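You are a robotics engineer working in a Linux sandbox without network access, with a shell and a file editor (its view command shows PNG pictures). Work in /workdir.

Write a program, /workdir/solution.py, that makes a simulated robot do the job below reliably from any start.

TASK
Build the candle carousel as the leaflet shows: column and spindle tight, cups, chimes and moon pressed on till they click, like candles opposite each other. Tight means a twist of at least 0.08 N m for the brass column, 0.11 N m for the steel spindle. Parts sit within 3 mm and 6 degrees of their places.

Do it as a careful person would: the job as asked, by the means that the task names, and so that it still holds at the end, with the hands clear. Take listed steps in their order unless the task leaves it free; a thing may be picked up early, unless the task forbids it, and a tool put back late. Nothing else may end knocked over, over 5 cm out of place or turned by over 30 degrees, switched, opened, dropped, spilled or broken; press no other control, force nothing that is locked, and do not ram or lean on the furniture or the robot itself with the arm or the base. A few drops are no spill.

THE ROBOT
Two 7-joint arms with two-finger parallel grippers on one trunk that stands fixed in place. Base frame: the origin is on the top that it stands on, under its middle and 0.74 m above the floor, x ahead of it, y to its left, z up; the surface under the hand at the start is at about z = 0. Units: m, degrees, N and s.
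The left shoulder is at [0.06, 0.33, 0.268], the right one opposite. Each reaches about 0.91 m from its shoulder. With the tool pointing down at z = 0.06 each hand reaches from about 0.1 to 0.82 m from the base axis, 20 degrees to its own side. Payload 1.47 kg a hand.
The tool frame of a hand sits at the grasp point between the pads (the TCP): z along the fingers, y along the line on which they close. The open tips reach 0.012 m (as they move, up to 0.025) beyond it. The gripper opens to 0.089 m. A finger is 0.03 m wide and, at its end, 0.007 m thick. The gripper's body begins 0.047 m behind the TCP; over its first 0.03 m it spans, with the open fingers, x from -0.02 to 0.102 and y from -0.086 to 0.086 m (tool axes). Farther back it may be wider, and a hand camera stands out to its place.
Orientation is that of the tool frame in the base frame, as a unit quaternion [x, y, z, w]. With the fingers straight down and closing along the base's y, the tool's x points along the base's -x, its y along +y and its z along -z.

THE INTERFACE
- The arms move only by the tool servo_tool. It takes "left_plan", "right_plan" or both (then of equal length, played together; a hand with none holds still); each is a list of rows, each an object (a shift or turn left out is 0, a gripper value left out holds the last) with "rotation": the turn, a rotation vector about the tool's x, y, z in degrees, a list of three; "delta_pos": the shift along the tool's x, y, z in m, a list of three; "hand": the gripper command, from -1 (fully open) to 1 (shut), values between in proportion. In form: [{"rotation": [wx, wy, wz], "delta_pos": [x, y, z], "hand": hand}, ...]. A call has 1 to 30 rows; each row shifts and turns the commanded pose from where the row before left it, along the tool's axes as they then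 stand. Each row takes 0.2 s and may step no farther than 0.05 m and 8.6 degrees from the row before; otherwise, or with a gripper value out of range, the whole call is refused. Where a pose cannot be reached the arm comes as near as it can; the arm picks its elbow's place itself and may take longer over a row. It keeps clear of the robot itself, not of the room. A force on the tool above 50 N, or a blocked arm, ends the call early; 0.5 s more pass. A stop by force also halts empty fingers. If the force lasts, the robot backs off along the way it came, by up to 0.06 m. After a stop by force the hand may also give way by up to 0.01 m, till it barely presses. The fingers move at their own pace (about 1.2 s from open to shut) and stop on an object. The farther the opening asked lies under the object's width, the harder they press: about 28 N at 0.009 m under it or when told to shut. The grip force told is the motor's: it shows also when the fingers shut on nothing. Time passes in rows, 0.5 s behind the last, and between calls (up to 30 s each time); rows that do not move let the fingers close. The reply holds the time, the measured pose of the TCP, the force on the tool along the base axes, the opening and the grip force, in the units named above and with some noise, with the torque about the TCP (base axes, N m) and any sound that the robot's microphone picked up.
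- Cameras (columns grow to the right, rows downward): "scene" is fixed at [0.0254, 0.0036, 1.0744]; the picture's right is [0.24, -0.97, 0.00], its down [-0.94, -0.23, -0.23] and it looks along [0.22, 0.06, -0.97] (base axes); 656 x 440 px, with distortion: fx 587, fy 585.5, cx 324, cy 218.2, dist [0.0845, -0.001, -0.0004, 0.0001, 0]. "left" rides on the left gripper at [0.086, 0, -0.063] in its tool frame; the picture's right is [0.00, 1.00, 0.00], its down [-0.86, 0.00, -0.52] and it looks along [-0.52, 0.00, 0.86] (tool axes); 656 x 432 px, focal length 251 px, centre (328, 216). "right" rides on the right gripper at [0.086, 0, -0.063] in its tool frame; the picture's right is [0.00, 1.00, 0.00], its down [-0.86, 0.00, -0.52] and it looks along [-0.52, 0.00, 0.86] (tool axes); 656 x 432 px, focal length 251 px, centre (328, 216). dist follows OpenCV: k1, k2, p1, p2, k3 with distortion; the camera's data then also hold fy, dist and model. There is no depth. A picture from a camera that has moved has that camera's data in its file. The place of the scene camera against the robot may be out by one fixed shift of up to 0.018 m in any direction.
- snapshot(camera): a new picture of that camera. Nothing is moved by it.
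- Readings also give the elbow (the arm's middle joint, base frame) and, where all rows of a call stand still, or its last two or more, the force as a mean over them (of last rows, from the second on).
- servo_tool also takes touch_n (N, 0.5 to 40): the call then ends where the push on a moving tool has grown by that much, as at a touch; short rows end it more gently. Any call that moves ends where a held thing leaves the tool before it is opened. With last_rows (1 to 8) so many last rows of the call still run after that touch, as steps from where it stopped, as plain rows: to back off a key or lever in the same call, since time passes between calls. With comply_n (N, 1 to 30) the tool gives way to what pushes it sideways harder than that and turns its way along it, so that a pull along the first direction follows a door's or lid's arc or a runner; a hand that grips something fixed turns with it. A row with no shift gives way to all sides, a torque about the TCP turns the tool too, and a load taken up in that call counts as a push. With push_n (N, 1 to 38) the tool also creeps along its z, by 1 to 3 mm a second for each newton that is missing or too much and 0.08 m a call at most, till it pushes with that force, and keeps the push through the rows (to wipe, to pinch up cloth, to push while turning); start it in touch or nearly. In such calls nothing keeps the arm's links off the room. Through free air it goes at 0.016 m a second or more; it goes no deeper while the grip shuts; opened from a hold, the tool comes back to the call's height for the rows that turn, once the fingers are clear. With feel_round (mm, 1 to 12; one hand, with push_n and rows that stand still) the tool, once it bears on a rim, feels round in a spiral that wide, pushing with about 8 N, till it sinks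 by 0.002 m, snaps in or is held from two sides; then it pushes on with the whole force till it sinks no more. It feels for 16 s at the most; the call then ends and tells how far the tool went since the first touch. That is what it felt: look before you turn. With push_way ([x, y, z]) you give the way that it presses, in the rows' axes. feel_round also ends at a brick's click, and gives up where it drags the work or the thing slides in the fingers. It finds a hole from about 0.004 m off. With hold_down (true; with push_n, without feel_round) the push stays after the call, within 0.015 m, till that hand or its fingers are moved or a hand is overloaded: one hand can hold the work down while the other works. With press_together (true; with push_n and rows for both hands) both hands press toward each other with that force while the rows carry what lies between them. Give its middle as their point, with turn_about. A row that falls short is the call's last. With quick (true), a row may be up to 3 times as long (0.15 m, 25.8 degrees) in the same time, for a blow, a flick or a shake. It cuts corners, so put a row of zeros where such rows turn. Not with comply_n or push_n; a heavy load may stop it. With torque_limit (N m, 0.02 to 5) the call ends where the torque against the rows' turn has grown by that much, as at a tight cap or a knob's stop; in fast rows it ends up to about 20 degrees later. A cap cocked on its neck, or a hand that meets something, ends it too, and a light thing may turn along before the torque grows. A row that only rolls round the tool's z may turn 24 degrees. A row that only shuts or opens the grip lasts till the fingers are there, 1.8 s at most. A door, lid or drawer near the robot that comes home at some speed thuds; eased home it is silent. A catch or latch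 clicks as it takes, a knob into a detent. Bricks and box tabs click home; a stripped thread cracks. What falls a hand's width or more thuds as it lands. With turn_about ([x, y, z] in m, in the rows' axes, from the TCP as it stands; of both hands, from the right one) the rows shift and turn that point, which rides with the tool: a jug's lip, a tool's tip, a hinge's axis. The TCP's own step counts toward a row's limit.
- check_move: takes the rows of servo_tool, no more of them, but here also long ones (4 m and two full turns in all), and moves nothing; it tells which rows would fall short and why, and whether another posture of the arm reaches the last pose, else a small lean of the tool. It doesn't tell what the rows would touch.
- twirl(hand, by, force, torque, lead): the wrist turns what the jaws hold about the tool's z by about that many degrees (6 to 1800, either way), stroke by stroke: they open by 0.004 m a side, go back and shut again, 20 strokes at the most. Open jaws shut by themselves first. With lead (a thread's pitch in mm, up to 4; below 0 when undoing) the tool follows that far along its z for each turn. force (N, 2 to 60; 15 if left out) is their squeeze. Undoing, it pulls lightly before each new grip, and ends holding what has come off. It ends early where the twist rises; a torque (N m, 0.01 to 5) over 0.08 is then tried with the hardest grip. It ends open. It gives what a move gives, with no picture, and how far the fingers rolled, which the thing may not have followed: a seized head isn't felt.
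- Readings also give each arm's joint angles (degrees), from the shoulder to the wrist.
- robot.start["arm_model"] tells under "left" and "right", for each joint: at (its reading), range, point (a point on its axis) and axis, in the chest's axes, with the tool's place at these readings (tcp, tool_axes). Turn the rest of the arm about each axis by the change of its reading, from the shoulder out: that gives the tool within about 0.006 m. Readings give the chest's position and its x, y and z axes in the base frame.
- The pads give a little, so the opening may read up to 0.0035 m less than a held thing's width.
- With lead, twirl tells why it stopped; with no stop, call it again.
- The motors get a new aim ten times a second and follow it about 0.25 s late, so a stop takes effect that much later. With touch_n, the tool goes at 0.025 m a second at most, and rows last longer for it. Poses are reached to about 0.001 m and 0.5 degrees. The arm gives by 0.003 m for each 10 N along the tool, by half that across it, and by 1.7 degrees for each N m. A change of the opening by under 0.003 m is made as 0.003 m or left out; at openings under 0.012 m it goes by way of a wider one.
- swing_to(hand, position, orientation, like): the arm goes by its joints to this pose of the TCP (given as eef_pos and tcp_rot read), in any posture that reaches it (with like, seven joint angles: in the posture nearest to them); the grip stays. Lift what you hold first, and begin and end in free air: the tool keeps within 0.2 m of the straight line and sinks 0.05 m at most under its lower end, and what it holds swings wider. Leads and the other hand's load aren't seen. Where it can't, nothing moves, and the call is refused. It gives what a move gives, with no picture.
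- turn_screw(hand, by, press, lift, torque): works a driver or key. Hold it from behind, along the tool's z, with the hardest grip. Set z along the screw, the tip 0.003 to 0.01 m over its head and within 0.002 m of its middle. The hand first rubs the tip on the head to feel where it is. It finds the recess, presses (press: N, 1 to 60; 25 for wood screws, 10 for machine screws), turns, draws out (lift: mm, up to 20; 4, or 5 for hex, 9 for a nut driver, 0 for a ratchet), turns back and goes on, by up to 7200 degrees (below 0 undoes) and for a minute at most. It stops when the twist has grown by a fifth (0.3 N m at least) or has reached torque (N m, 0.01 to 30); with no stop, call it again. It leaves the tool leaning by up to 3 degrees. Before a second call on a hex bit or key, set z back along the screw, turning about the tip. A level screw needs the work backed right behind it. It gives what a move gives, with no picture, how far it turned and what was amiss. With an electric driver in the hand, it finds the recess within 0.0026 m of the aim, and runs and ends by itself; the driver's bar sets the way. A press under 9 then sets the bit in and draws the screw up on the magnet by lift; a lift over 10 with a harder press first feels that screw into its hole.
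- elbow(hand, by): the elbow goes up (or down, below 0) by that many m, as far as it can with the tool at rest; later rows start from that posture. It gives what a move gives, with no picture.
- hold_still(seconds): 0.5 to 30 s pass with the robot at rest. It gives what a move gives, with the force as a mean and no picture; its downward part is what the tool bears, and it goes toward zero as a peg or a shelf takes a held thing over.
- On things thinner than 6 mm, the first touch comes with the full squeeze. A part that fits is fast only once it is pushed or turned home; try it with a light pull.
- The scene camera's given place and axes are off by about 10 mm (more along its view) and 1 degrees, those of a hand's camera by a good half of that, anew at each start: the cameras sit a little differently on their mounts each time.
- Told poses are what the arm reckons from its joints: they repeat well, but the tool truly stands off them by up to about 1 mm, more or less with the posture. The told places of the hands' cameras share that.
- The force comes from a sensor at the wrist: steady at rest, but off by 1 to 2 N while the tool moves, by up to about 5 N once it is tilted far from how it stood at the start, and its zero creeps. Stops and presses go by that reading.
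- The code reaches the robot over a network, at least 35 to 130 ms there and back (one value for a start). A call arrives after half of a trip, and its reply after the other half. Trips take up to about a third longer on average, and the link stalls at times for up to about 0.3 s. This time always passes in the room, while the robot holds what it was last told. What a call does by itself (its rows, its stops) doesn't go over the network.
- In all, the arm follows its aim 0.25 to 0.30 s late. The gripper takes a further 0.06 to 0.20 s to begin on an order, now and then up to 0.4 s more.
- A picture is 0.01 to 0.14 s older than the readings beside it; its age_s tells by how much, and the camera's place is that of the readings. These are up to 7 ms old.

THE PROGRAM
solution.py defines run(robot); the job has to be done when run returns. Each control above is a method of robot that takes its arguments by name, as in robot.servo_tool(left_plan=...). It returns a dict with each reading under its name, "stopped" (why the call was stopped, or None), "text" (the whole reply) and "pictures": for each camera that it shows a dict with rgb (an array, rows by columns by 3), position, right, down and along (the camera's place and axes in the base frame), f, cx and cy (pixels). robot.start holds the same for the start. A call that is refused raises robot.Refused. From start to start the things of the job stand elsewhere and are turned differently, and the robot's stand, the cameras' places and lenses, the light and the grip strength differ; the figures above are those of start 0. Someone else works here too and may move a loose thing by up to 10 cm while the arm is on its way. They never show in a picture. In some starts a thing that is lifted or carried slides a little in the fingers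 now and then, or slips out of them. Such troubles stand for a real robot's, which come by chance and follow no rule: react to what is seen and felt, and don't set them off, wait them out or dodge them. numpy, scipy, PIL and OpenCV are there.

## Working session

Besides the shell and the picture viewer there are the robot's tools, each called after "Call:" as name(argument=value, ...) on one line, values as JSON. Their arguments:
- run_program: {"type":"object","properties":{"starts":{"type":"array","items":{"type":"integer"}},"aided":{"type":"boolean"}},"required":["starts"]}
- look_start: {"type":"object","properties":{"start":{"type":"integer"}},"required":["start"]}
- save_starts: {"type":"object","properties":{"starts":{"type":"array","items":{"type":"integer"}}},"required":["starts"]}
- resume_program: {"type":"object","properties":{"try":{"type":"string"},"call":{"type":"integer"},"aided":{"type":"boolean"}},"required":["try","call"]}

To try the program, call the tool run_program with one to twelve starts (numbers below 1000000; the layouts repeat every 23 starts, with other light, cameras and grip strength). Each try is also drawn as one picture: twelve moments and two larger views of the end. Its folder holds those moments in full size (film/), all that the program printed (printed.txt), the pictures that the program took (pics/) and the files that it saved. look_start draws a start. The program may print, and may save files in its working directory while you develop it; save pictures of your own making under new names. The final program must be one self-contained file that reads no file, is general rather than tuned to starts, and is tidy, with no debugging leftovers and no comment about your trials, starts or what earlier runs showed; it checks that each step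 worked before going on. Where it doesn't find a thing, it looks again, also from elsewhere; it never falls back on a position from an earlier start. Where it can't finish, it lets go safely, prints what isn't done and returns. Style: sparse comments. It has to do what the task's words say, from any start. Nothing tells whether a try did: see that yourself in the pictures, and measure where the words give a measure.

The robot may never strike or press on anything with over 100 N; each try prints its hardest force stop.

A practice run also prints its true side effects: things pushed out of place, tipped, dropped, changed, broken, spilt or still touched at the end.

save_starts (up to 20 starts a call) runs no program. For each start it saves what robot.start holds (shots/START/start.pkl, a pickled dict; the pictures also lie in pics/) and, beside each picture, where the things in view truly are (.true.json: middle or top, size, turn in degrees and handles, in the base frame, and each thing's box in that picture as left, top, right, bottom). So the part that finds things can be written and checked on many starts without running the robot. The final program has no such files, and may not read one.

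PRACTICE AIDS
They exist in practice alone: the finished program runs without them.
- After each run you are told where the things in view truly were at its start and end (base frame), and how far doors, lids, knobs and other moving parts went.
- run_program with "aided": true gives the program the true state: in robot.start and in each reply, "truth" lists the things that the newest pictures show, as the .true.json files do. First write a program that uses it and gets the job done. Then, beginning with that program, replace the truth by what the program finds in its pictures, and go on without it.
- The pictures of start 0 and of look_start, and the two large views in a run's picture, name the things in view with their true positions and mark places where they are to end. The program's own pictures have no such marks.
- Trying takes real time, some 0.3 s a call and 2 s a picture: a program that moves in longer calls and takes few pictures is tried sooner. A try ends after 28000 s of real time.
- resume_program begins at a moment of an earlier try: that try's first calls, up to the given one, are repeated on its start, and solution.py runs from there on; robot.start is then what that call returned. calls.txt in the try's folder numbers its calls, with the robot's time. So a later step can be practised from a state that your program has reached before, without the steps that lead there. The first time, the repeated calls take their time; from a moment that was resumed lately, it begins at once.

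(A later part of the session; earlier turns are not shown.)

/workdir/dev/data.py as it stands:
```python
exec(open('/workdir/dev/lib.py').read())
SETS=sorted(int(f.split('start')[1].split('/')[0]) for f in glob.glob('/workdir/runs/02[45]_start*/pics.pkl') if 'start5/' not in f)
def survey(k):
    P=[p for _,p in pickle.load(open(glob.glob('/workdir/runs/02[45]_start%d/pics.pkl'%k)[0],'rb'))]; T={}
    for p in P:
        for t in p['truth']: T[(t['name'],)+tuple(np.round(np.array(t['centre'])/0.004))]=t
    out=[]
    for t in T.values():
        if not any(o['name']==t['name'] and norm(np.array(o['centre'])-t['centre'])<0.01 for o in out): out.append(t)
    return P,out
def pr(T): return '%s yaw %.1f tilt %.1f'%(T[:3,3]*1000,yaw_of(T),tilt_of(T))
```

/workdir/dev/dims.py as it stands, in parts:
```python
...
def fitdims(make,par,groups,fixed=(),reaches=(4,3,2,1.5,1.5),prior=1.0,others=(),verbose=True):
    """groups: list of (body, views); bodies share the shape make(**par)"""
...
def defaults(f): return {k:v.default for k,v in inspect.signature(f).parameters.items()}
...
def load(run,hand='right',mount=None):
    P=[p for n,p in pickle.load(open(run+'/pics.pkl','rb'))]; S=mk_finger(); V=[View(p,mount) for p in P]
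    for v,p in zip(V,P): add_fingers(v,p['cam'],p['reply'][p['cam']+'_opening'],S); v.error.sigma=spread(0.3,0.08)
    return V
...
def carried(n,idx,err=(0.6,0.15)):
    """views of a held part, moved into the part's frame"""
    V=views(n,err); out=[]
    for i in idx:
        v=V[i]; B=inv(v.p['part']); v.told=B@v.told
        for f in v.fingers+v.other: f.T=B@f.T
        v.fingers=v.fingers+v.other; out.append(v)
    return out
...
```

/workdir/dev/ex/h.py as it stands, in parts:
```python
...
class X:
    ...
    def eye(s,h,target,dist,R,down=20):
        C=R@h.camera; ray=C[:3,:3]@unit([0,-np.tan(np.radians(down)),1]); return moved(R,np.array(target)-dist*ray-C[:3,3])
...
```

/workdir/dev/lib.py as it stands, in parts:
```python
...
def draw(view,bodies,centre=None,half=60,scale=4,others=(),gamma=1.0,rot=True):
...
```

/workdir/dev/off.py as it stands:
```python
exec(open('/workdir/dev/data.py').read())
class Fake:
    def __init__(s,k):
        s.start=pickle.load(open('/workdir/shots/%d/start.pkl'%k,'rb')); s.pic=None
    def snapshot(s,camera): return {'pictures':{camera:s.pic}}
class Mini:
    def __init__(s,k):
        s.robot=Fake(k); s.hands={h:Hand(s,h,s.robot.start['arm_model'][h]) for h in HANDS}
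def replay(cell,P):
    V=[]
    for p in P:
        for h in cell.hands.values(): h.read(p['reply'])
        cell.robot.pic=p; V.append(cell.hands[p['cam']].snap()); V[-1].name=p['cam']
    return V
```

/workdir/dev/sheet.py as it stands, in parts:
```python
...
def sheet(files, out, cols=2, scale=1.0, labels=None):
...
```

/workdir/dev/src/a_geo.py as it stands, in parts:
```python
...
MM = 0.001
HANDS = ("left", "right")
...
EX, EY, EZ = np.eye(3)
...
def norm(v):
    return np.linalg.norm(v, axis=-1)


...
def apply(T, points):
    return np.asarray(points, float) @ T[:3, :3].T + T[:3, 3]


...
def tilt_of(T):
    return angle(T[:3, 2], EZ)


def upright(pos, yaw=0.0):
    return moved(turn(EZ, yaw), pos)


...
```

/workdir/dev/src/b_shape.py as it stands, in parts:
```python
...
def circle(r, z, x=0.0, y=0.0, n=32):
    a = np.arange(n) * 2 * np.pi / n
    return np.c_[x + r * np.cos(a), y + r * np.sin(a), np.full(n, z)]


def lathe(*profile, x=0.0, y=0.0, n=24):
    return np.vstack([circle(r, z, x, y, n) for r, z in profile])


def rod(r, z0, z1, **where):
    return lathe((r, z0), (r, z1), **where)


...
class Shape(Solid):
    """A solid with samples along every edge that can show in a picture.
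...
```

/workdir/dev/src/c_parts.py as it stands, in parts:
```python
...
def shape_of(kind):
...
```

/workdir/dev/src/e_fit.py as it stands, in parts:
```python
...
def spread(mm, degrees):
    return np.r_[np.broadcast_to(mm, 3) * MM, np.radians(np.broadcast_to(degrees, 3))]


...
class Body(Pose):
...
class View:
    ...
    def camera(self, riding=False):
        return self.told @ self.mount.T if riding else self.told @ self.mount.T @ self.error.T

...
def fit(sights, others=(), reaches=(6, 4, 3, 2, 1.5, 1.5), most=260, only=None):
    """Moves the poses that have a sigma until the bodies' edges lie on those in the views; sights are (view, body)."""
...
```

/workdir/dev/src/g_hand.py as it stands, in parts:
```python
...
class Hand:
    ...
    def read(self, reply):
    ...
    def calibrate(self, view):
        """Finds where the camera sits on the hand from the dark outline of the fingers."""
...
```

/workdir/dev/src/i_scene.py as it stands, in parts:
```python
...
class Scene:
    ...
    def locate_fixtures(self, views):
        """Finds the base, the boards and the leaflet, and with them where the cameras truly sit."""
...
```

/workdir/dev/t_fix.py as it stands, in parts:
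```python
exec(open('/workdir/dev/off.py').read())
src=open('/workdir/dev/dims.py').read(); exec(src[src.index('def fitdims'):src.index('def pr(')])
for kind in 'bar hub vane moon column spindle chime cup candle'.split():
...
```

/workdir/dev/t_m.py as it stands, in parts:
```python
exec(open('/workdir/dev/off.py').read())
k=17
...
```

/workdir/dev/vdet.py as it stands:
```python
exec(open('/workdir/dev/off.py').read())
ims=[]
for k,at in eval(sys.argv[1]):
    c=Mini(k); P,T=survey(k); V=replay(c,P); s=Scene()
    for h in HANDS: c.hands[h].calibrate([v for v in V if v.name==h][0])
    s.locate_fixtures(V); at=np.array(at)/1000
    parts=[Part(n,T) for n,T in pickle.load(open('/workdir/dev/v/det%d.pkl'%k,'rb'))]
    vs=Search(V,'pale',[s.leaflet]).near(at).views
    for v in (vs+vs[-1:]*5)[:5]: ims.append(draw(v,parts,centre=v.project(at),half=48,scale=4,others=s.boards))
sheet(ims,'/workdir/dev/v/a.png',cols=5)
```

View /workdir/dev/v/a.png

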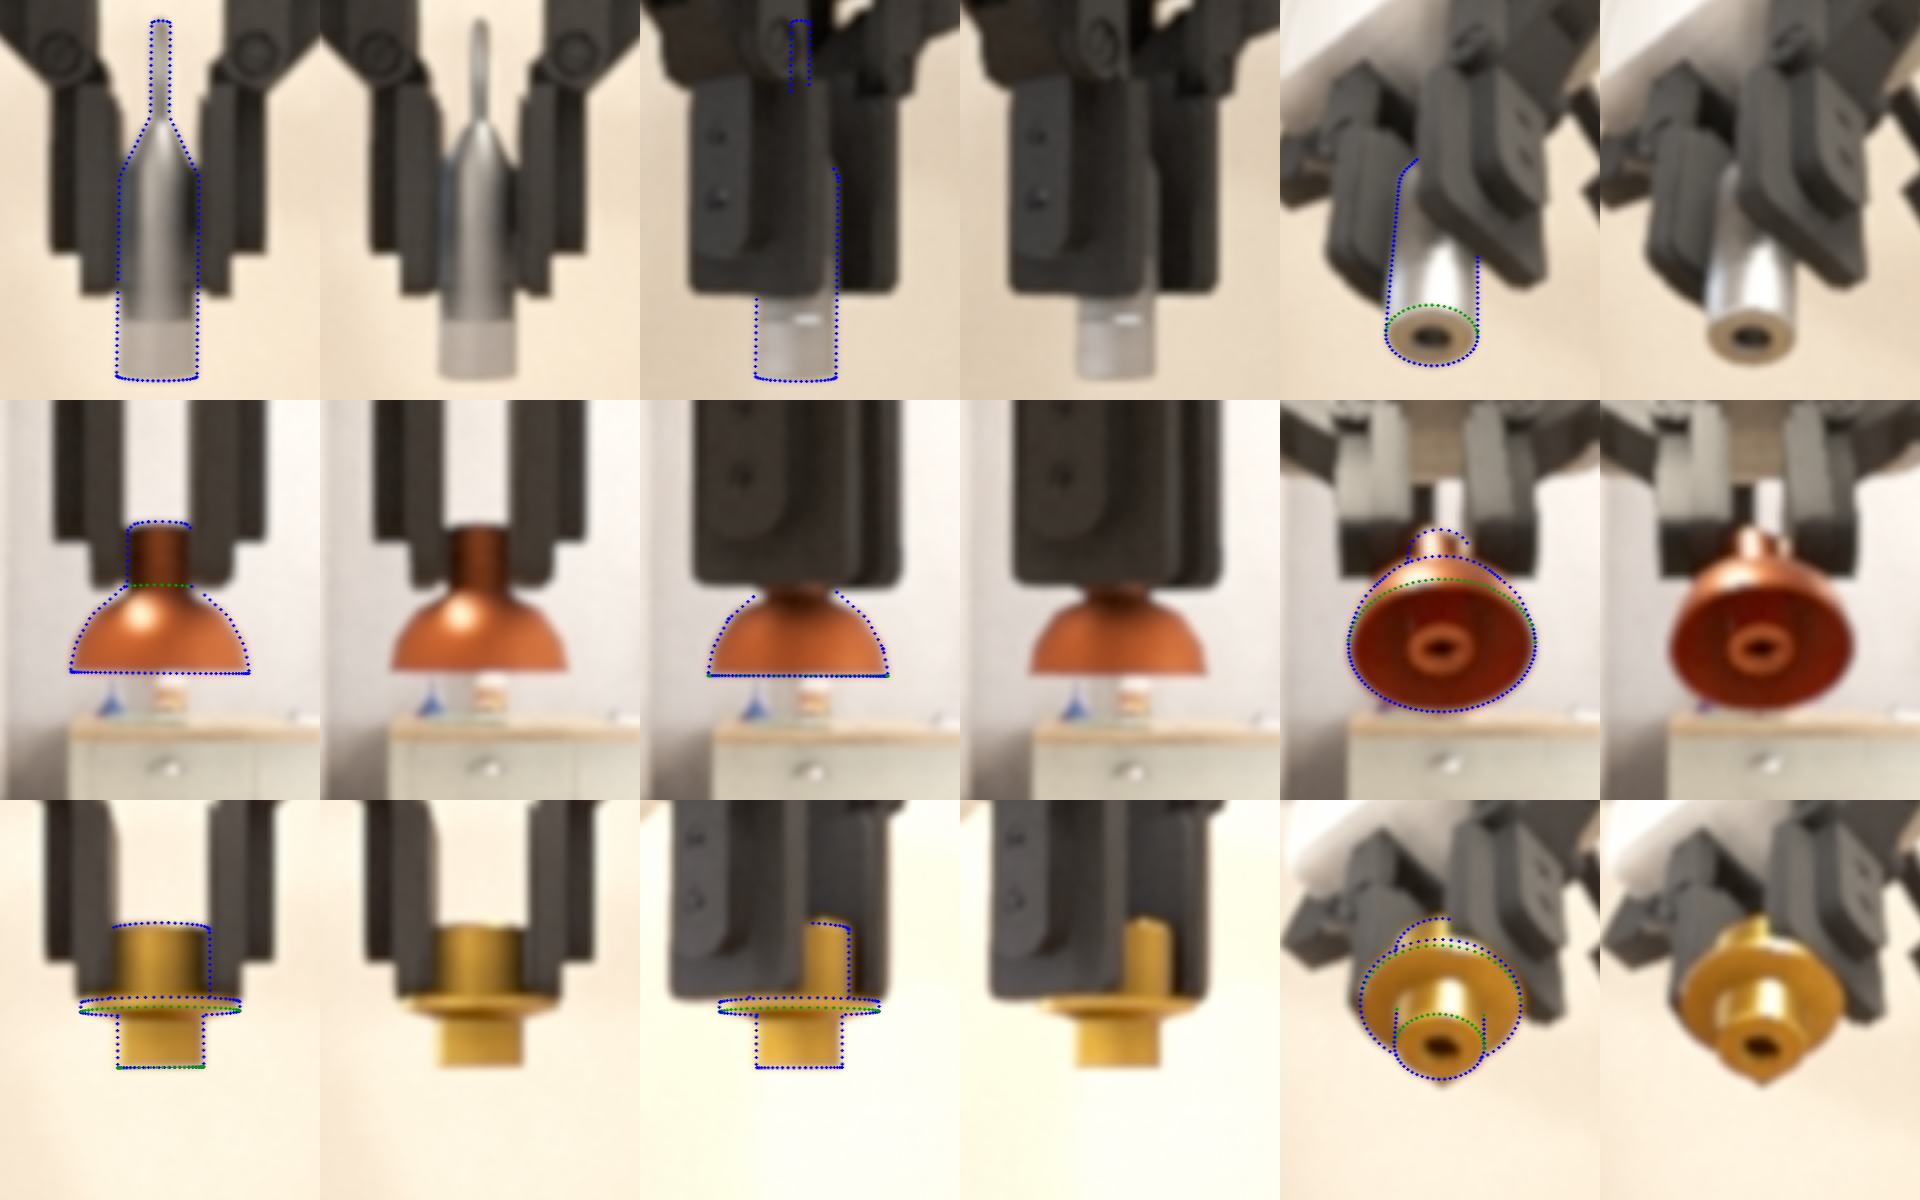

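```bash
cd /workdir && cat > dev/t_p.py <<'E'
exec(open('/workdir/dev/dims.py').read())
exec(open('/workdir/dev/off.py').read().split('\n',1)[1]); exec(open('/workdir/dev/data.py').read().split('\n',1)[1])
def mk_spindle(r=8,H=39.6,ch=52,cr=2.2,nr=1.9,sh=70,top=72,tr=0.6): return Shape([lathe((r,0),(r,H),(cr,ch)),lathe((nr,ch-1),(nr,sh),(tr,top),n=12)],[(circle(3,0,n=12),-EZ,-1)])
def mk_chime(R=16.6,r1=15.8,r2=12.9,r3=6.85,z3=16.4,kr=6.15,H=28): return Shape([lathe((R,0),(R,1),(r1,5),(r2,10.5),(r3,z3),n=32),rod(kr,14,H)])
def mk_cup(sr=8.5,d0=11,d1=12.8,R=15.75,r=9.6,H=28,hr=6.7): return Shape([rod(sr,0,d0+1),rod(R,d0,d1,n=32),rod(r,d1-1,H)],[(circle(hr,H,n=24),EZ,0),(circle(3,0,n=12),-EZ,-1)])
G={k:[] for k in ('spindle','chime','cup','column','candle')}; boards=[]
for k in (2,10,17):
    c=Mini(k); P,T=survey(k); V=replay(c,P); s=Scene()
    for h in HANDS: c.hands[h].calibrate([v for v in V if v.name==h][0])
    s.locate_fixtures(V)
    for h in c.hands.values(): h.mount.sigma=None
    for v in V: v.error.sigma=None; v.screens+=s.boards
    for n,T in pickle.load(open('/workdir/dev/v/det%d.pkl'%k,'rb')):
        n=n.split()[-1]
        if n in G and tilt_of(T)<8 and len(G[n])<6:
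            p=apply(T,shape_of(n).middle); b=Body(shape_of(n),upright((p[0],p[1],dict(spindle=8,chime=18,cup=18,column=8,candle=4)[n]*MM)),spread((2,2,0.15),(0.3,0.3,0.01)))
            G[n].append((b,sorted(V,key=lambda v:norm(v.camera()[:3,3]-p))[:6]))
for n,idx,kind in ((14,(0,2,4),'spindle'),(15,(10,12,14,16),'chime'),(19,(6,8,10),'cup')):
    V=carried(n,idx); b=Body(shape_of(kind),np.eye(4),spread(2,(2,2,0.01))); fit([(v,b) for v in V]); G[kind].append((b,V))
for kind in G:
    mk=eval('mk_'+kind); print(kind,end=' '); fitdims(mk,defaults(mk),G[kind],reaches=(3,2,1.5,1.5))
ims=[]
for kind in ('spindle','column','candle','cup'):
    b,V=G[kind][1]
    for v in V[:5]: ims.append(draw(v,[b],half=42,scale=4.5,gamma=0.9))
sheet(ims,'/workdir/dev/v/a.png',cols=5)
E
python3 dev/t_p.py
```

```text
spindle r=8.11(0.02) H=38.45(0.16) ch=51.85(0.91) cr=1.87(0.44) nr=1.87(0.02) sh=69.57(0.25) top=71.52(0.17) tr=0.90(0.07) | med 0.26
chime R=16.77(0.01) r1=15.88(0.03) r2=12.69(0.09) r3=6.71(0.47) z3=14.04(0.21) kr=4.93(0.03) H=27.53(0.11) | med 0.14
cup sr=8.43(0.06) d0=11.58(0.09) d1=12.93(0.08) R=16.03(0.02) r=9.89(0.03) H=27.32(0.08) hr=7.31(0.03) | med 0.23
column r=8.84(0.01) H=74.09(0.12) nr=3.85(0.03) nh=87.78(0.24) sr=2.69(0.05) sh=98.25(0.14) | med 0.22
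candle r=6.40(0.01) H=93.63(0.11) tr=2.94(0.42) th=98.13(0.50) | med 0.19
```

View /workdir/dev/v/a.png

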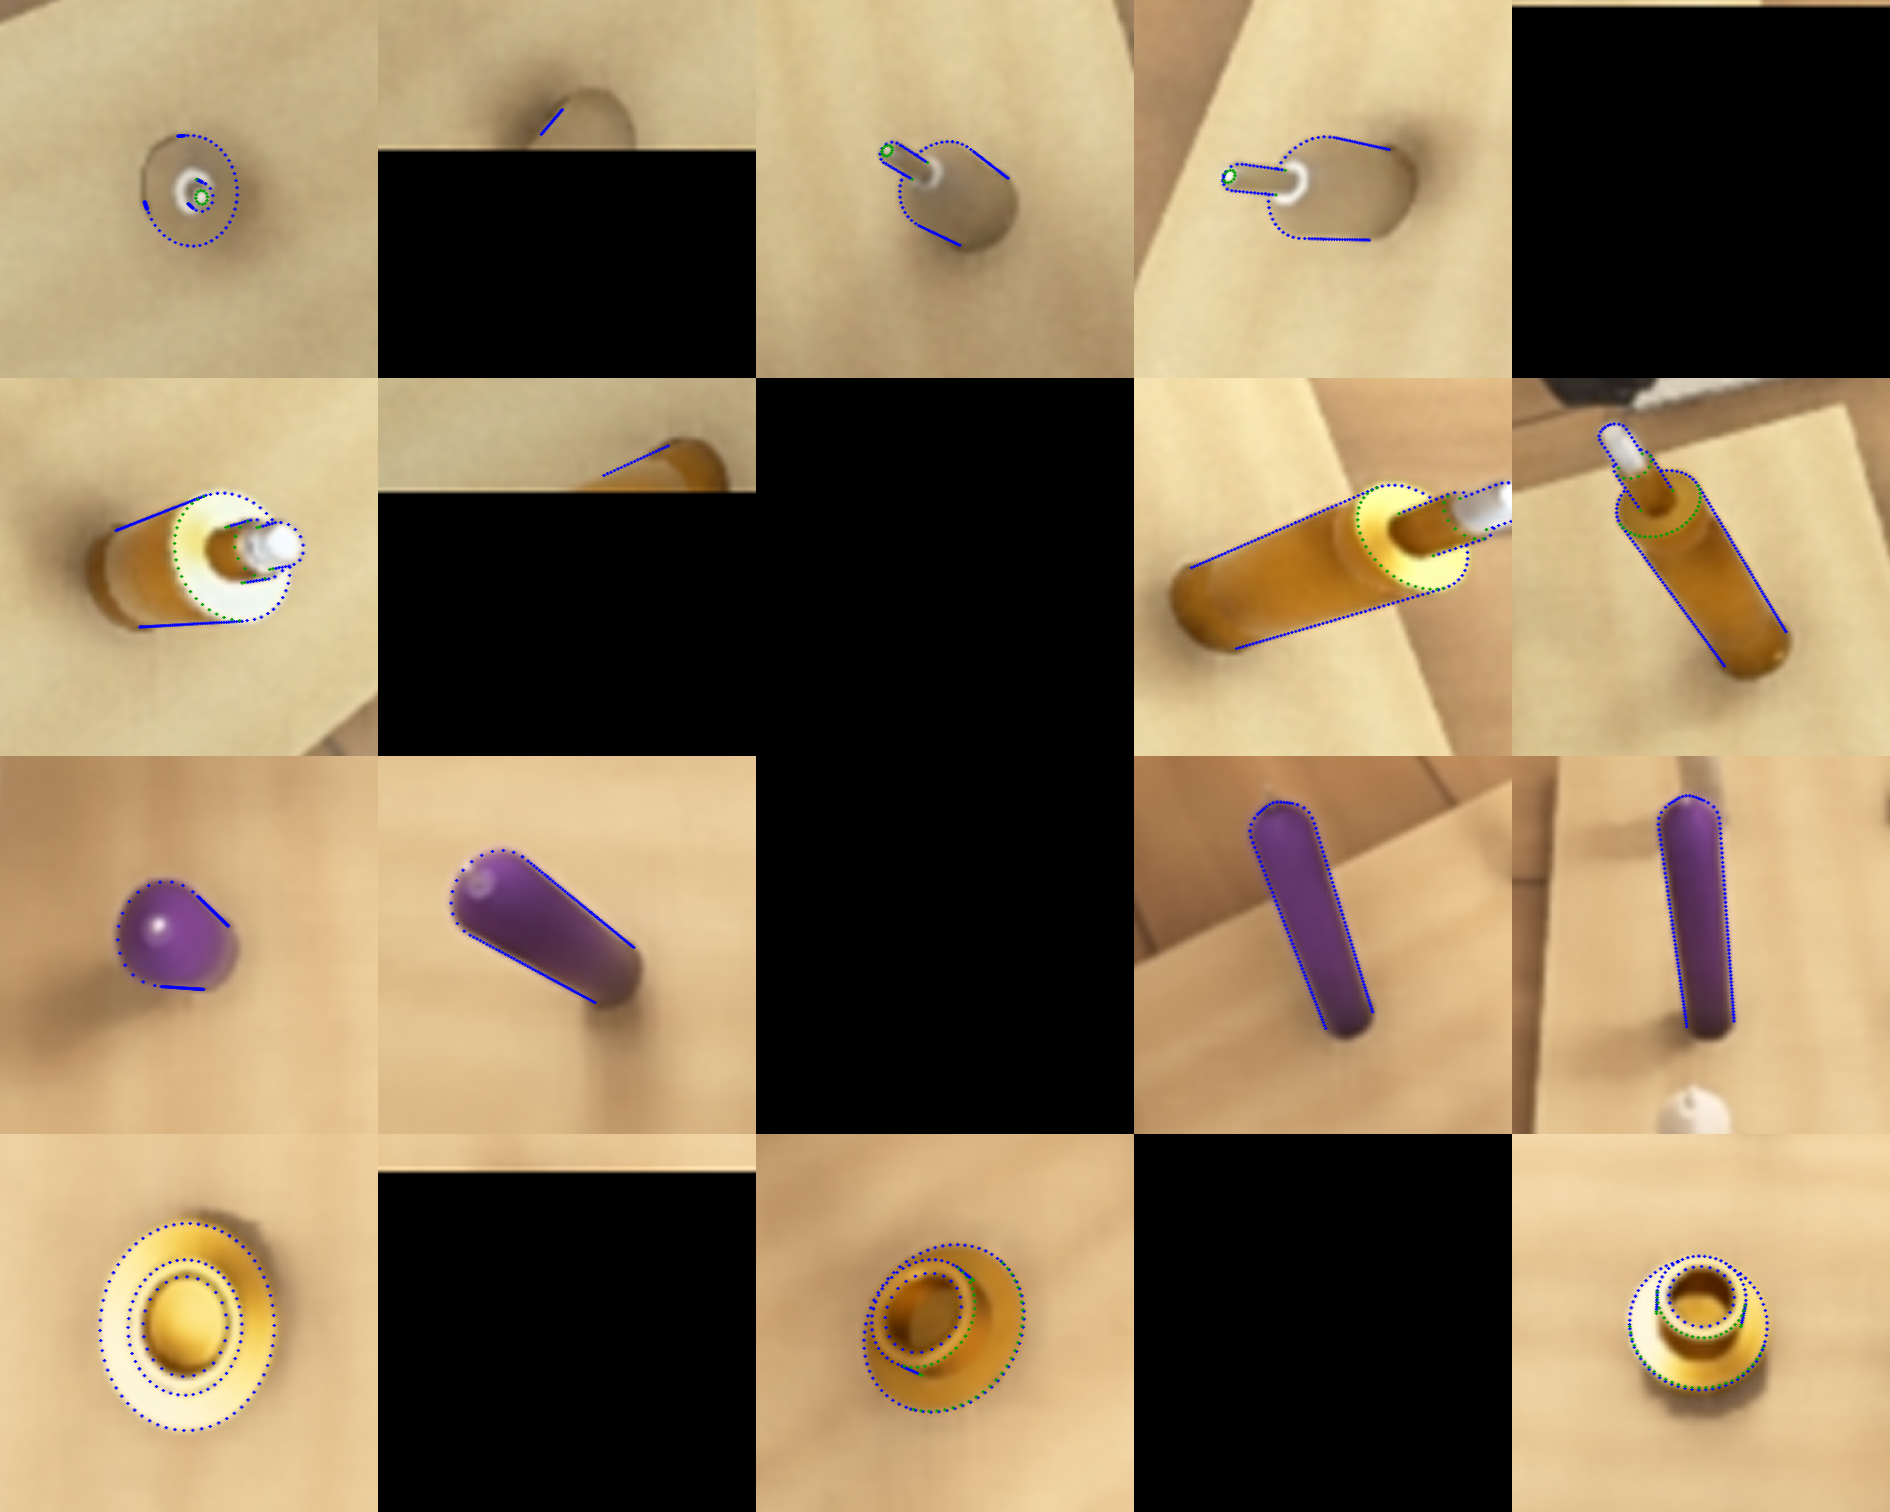

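```bash
cd /workdir && python3 dev/vdet.py "[(2,(315,-269,31)),(6,(511,-257,19)),(20,(489,-329,29)),(0,(468,-306,10)),(13,(178,-370,9))]"
```

```text
(no output)
```

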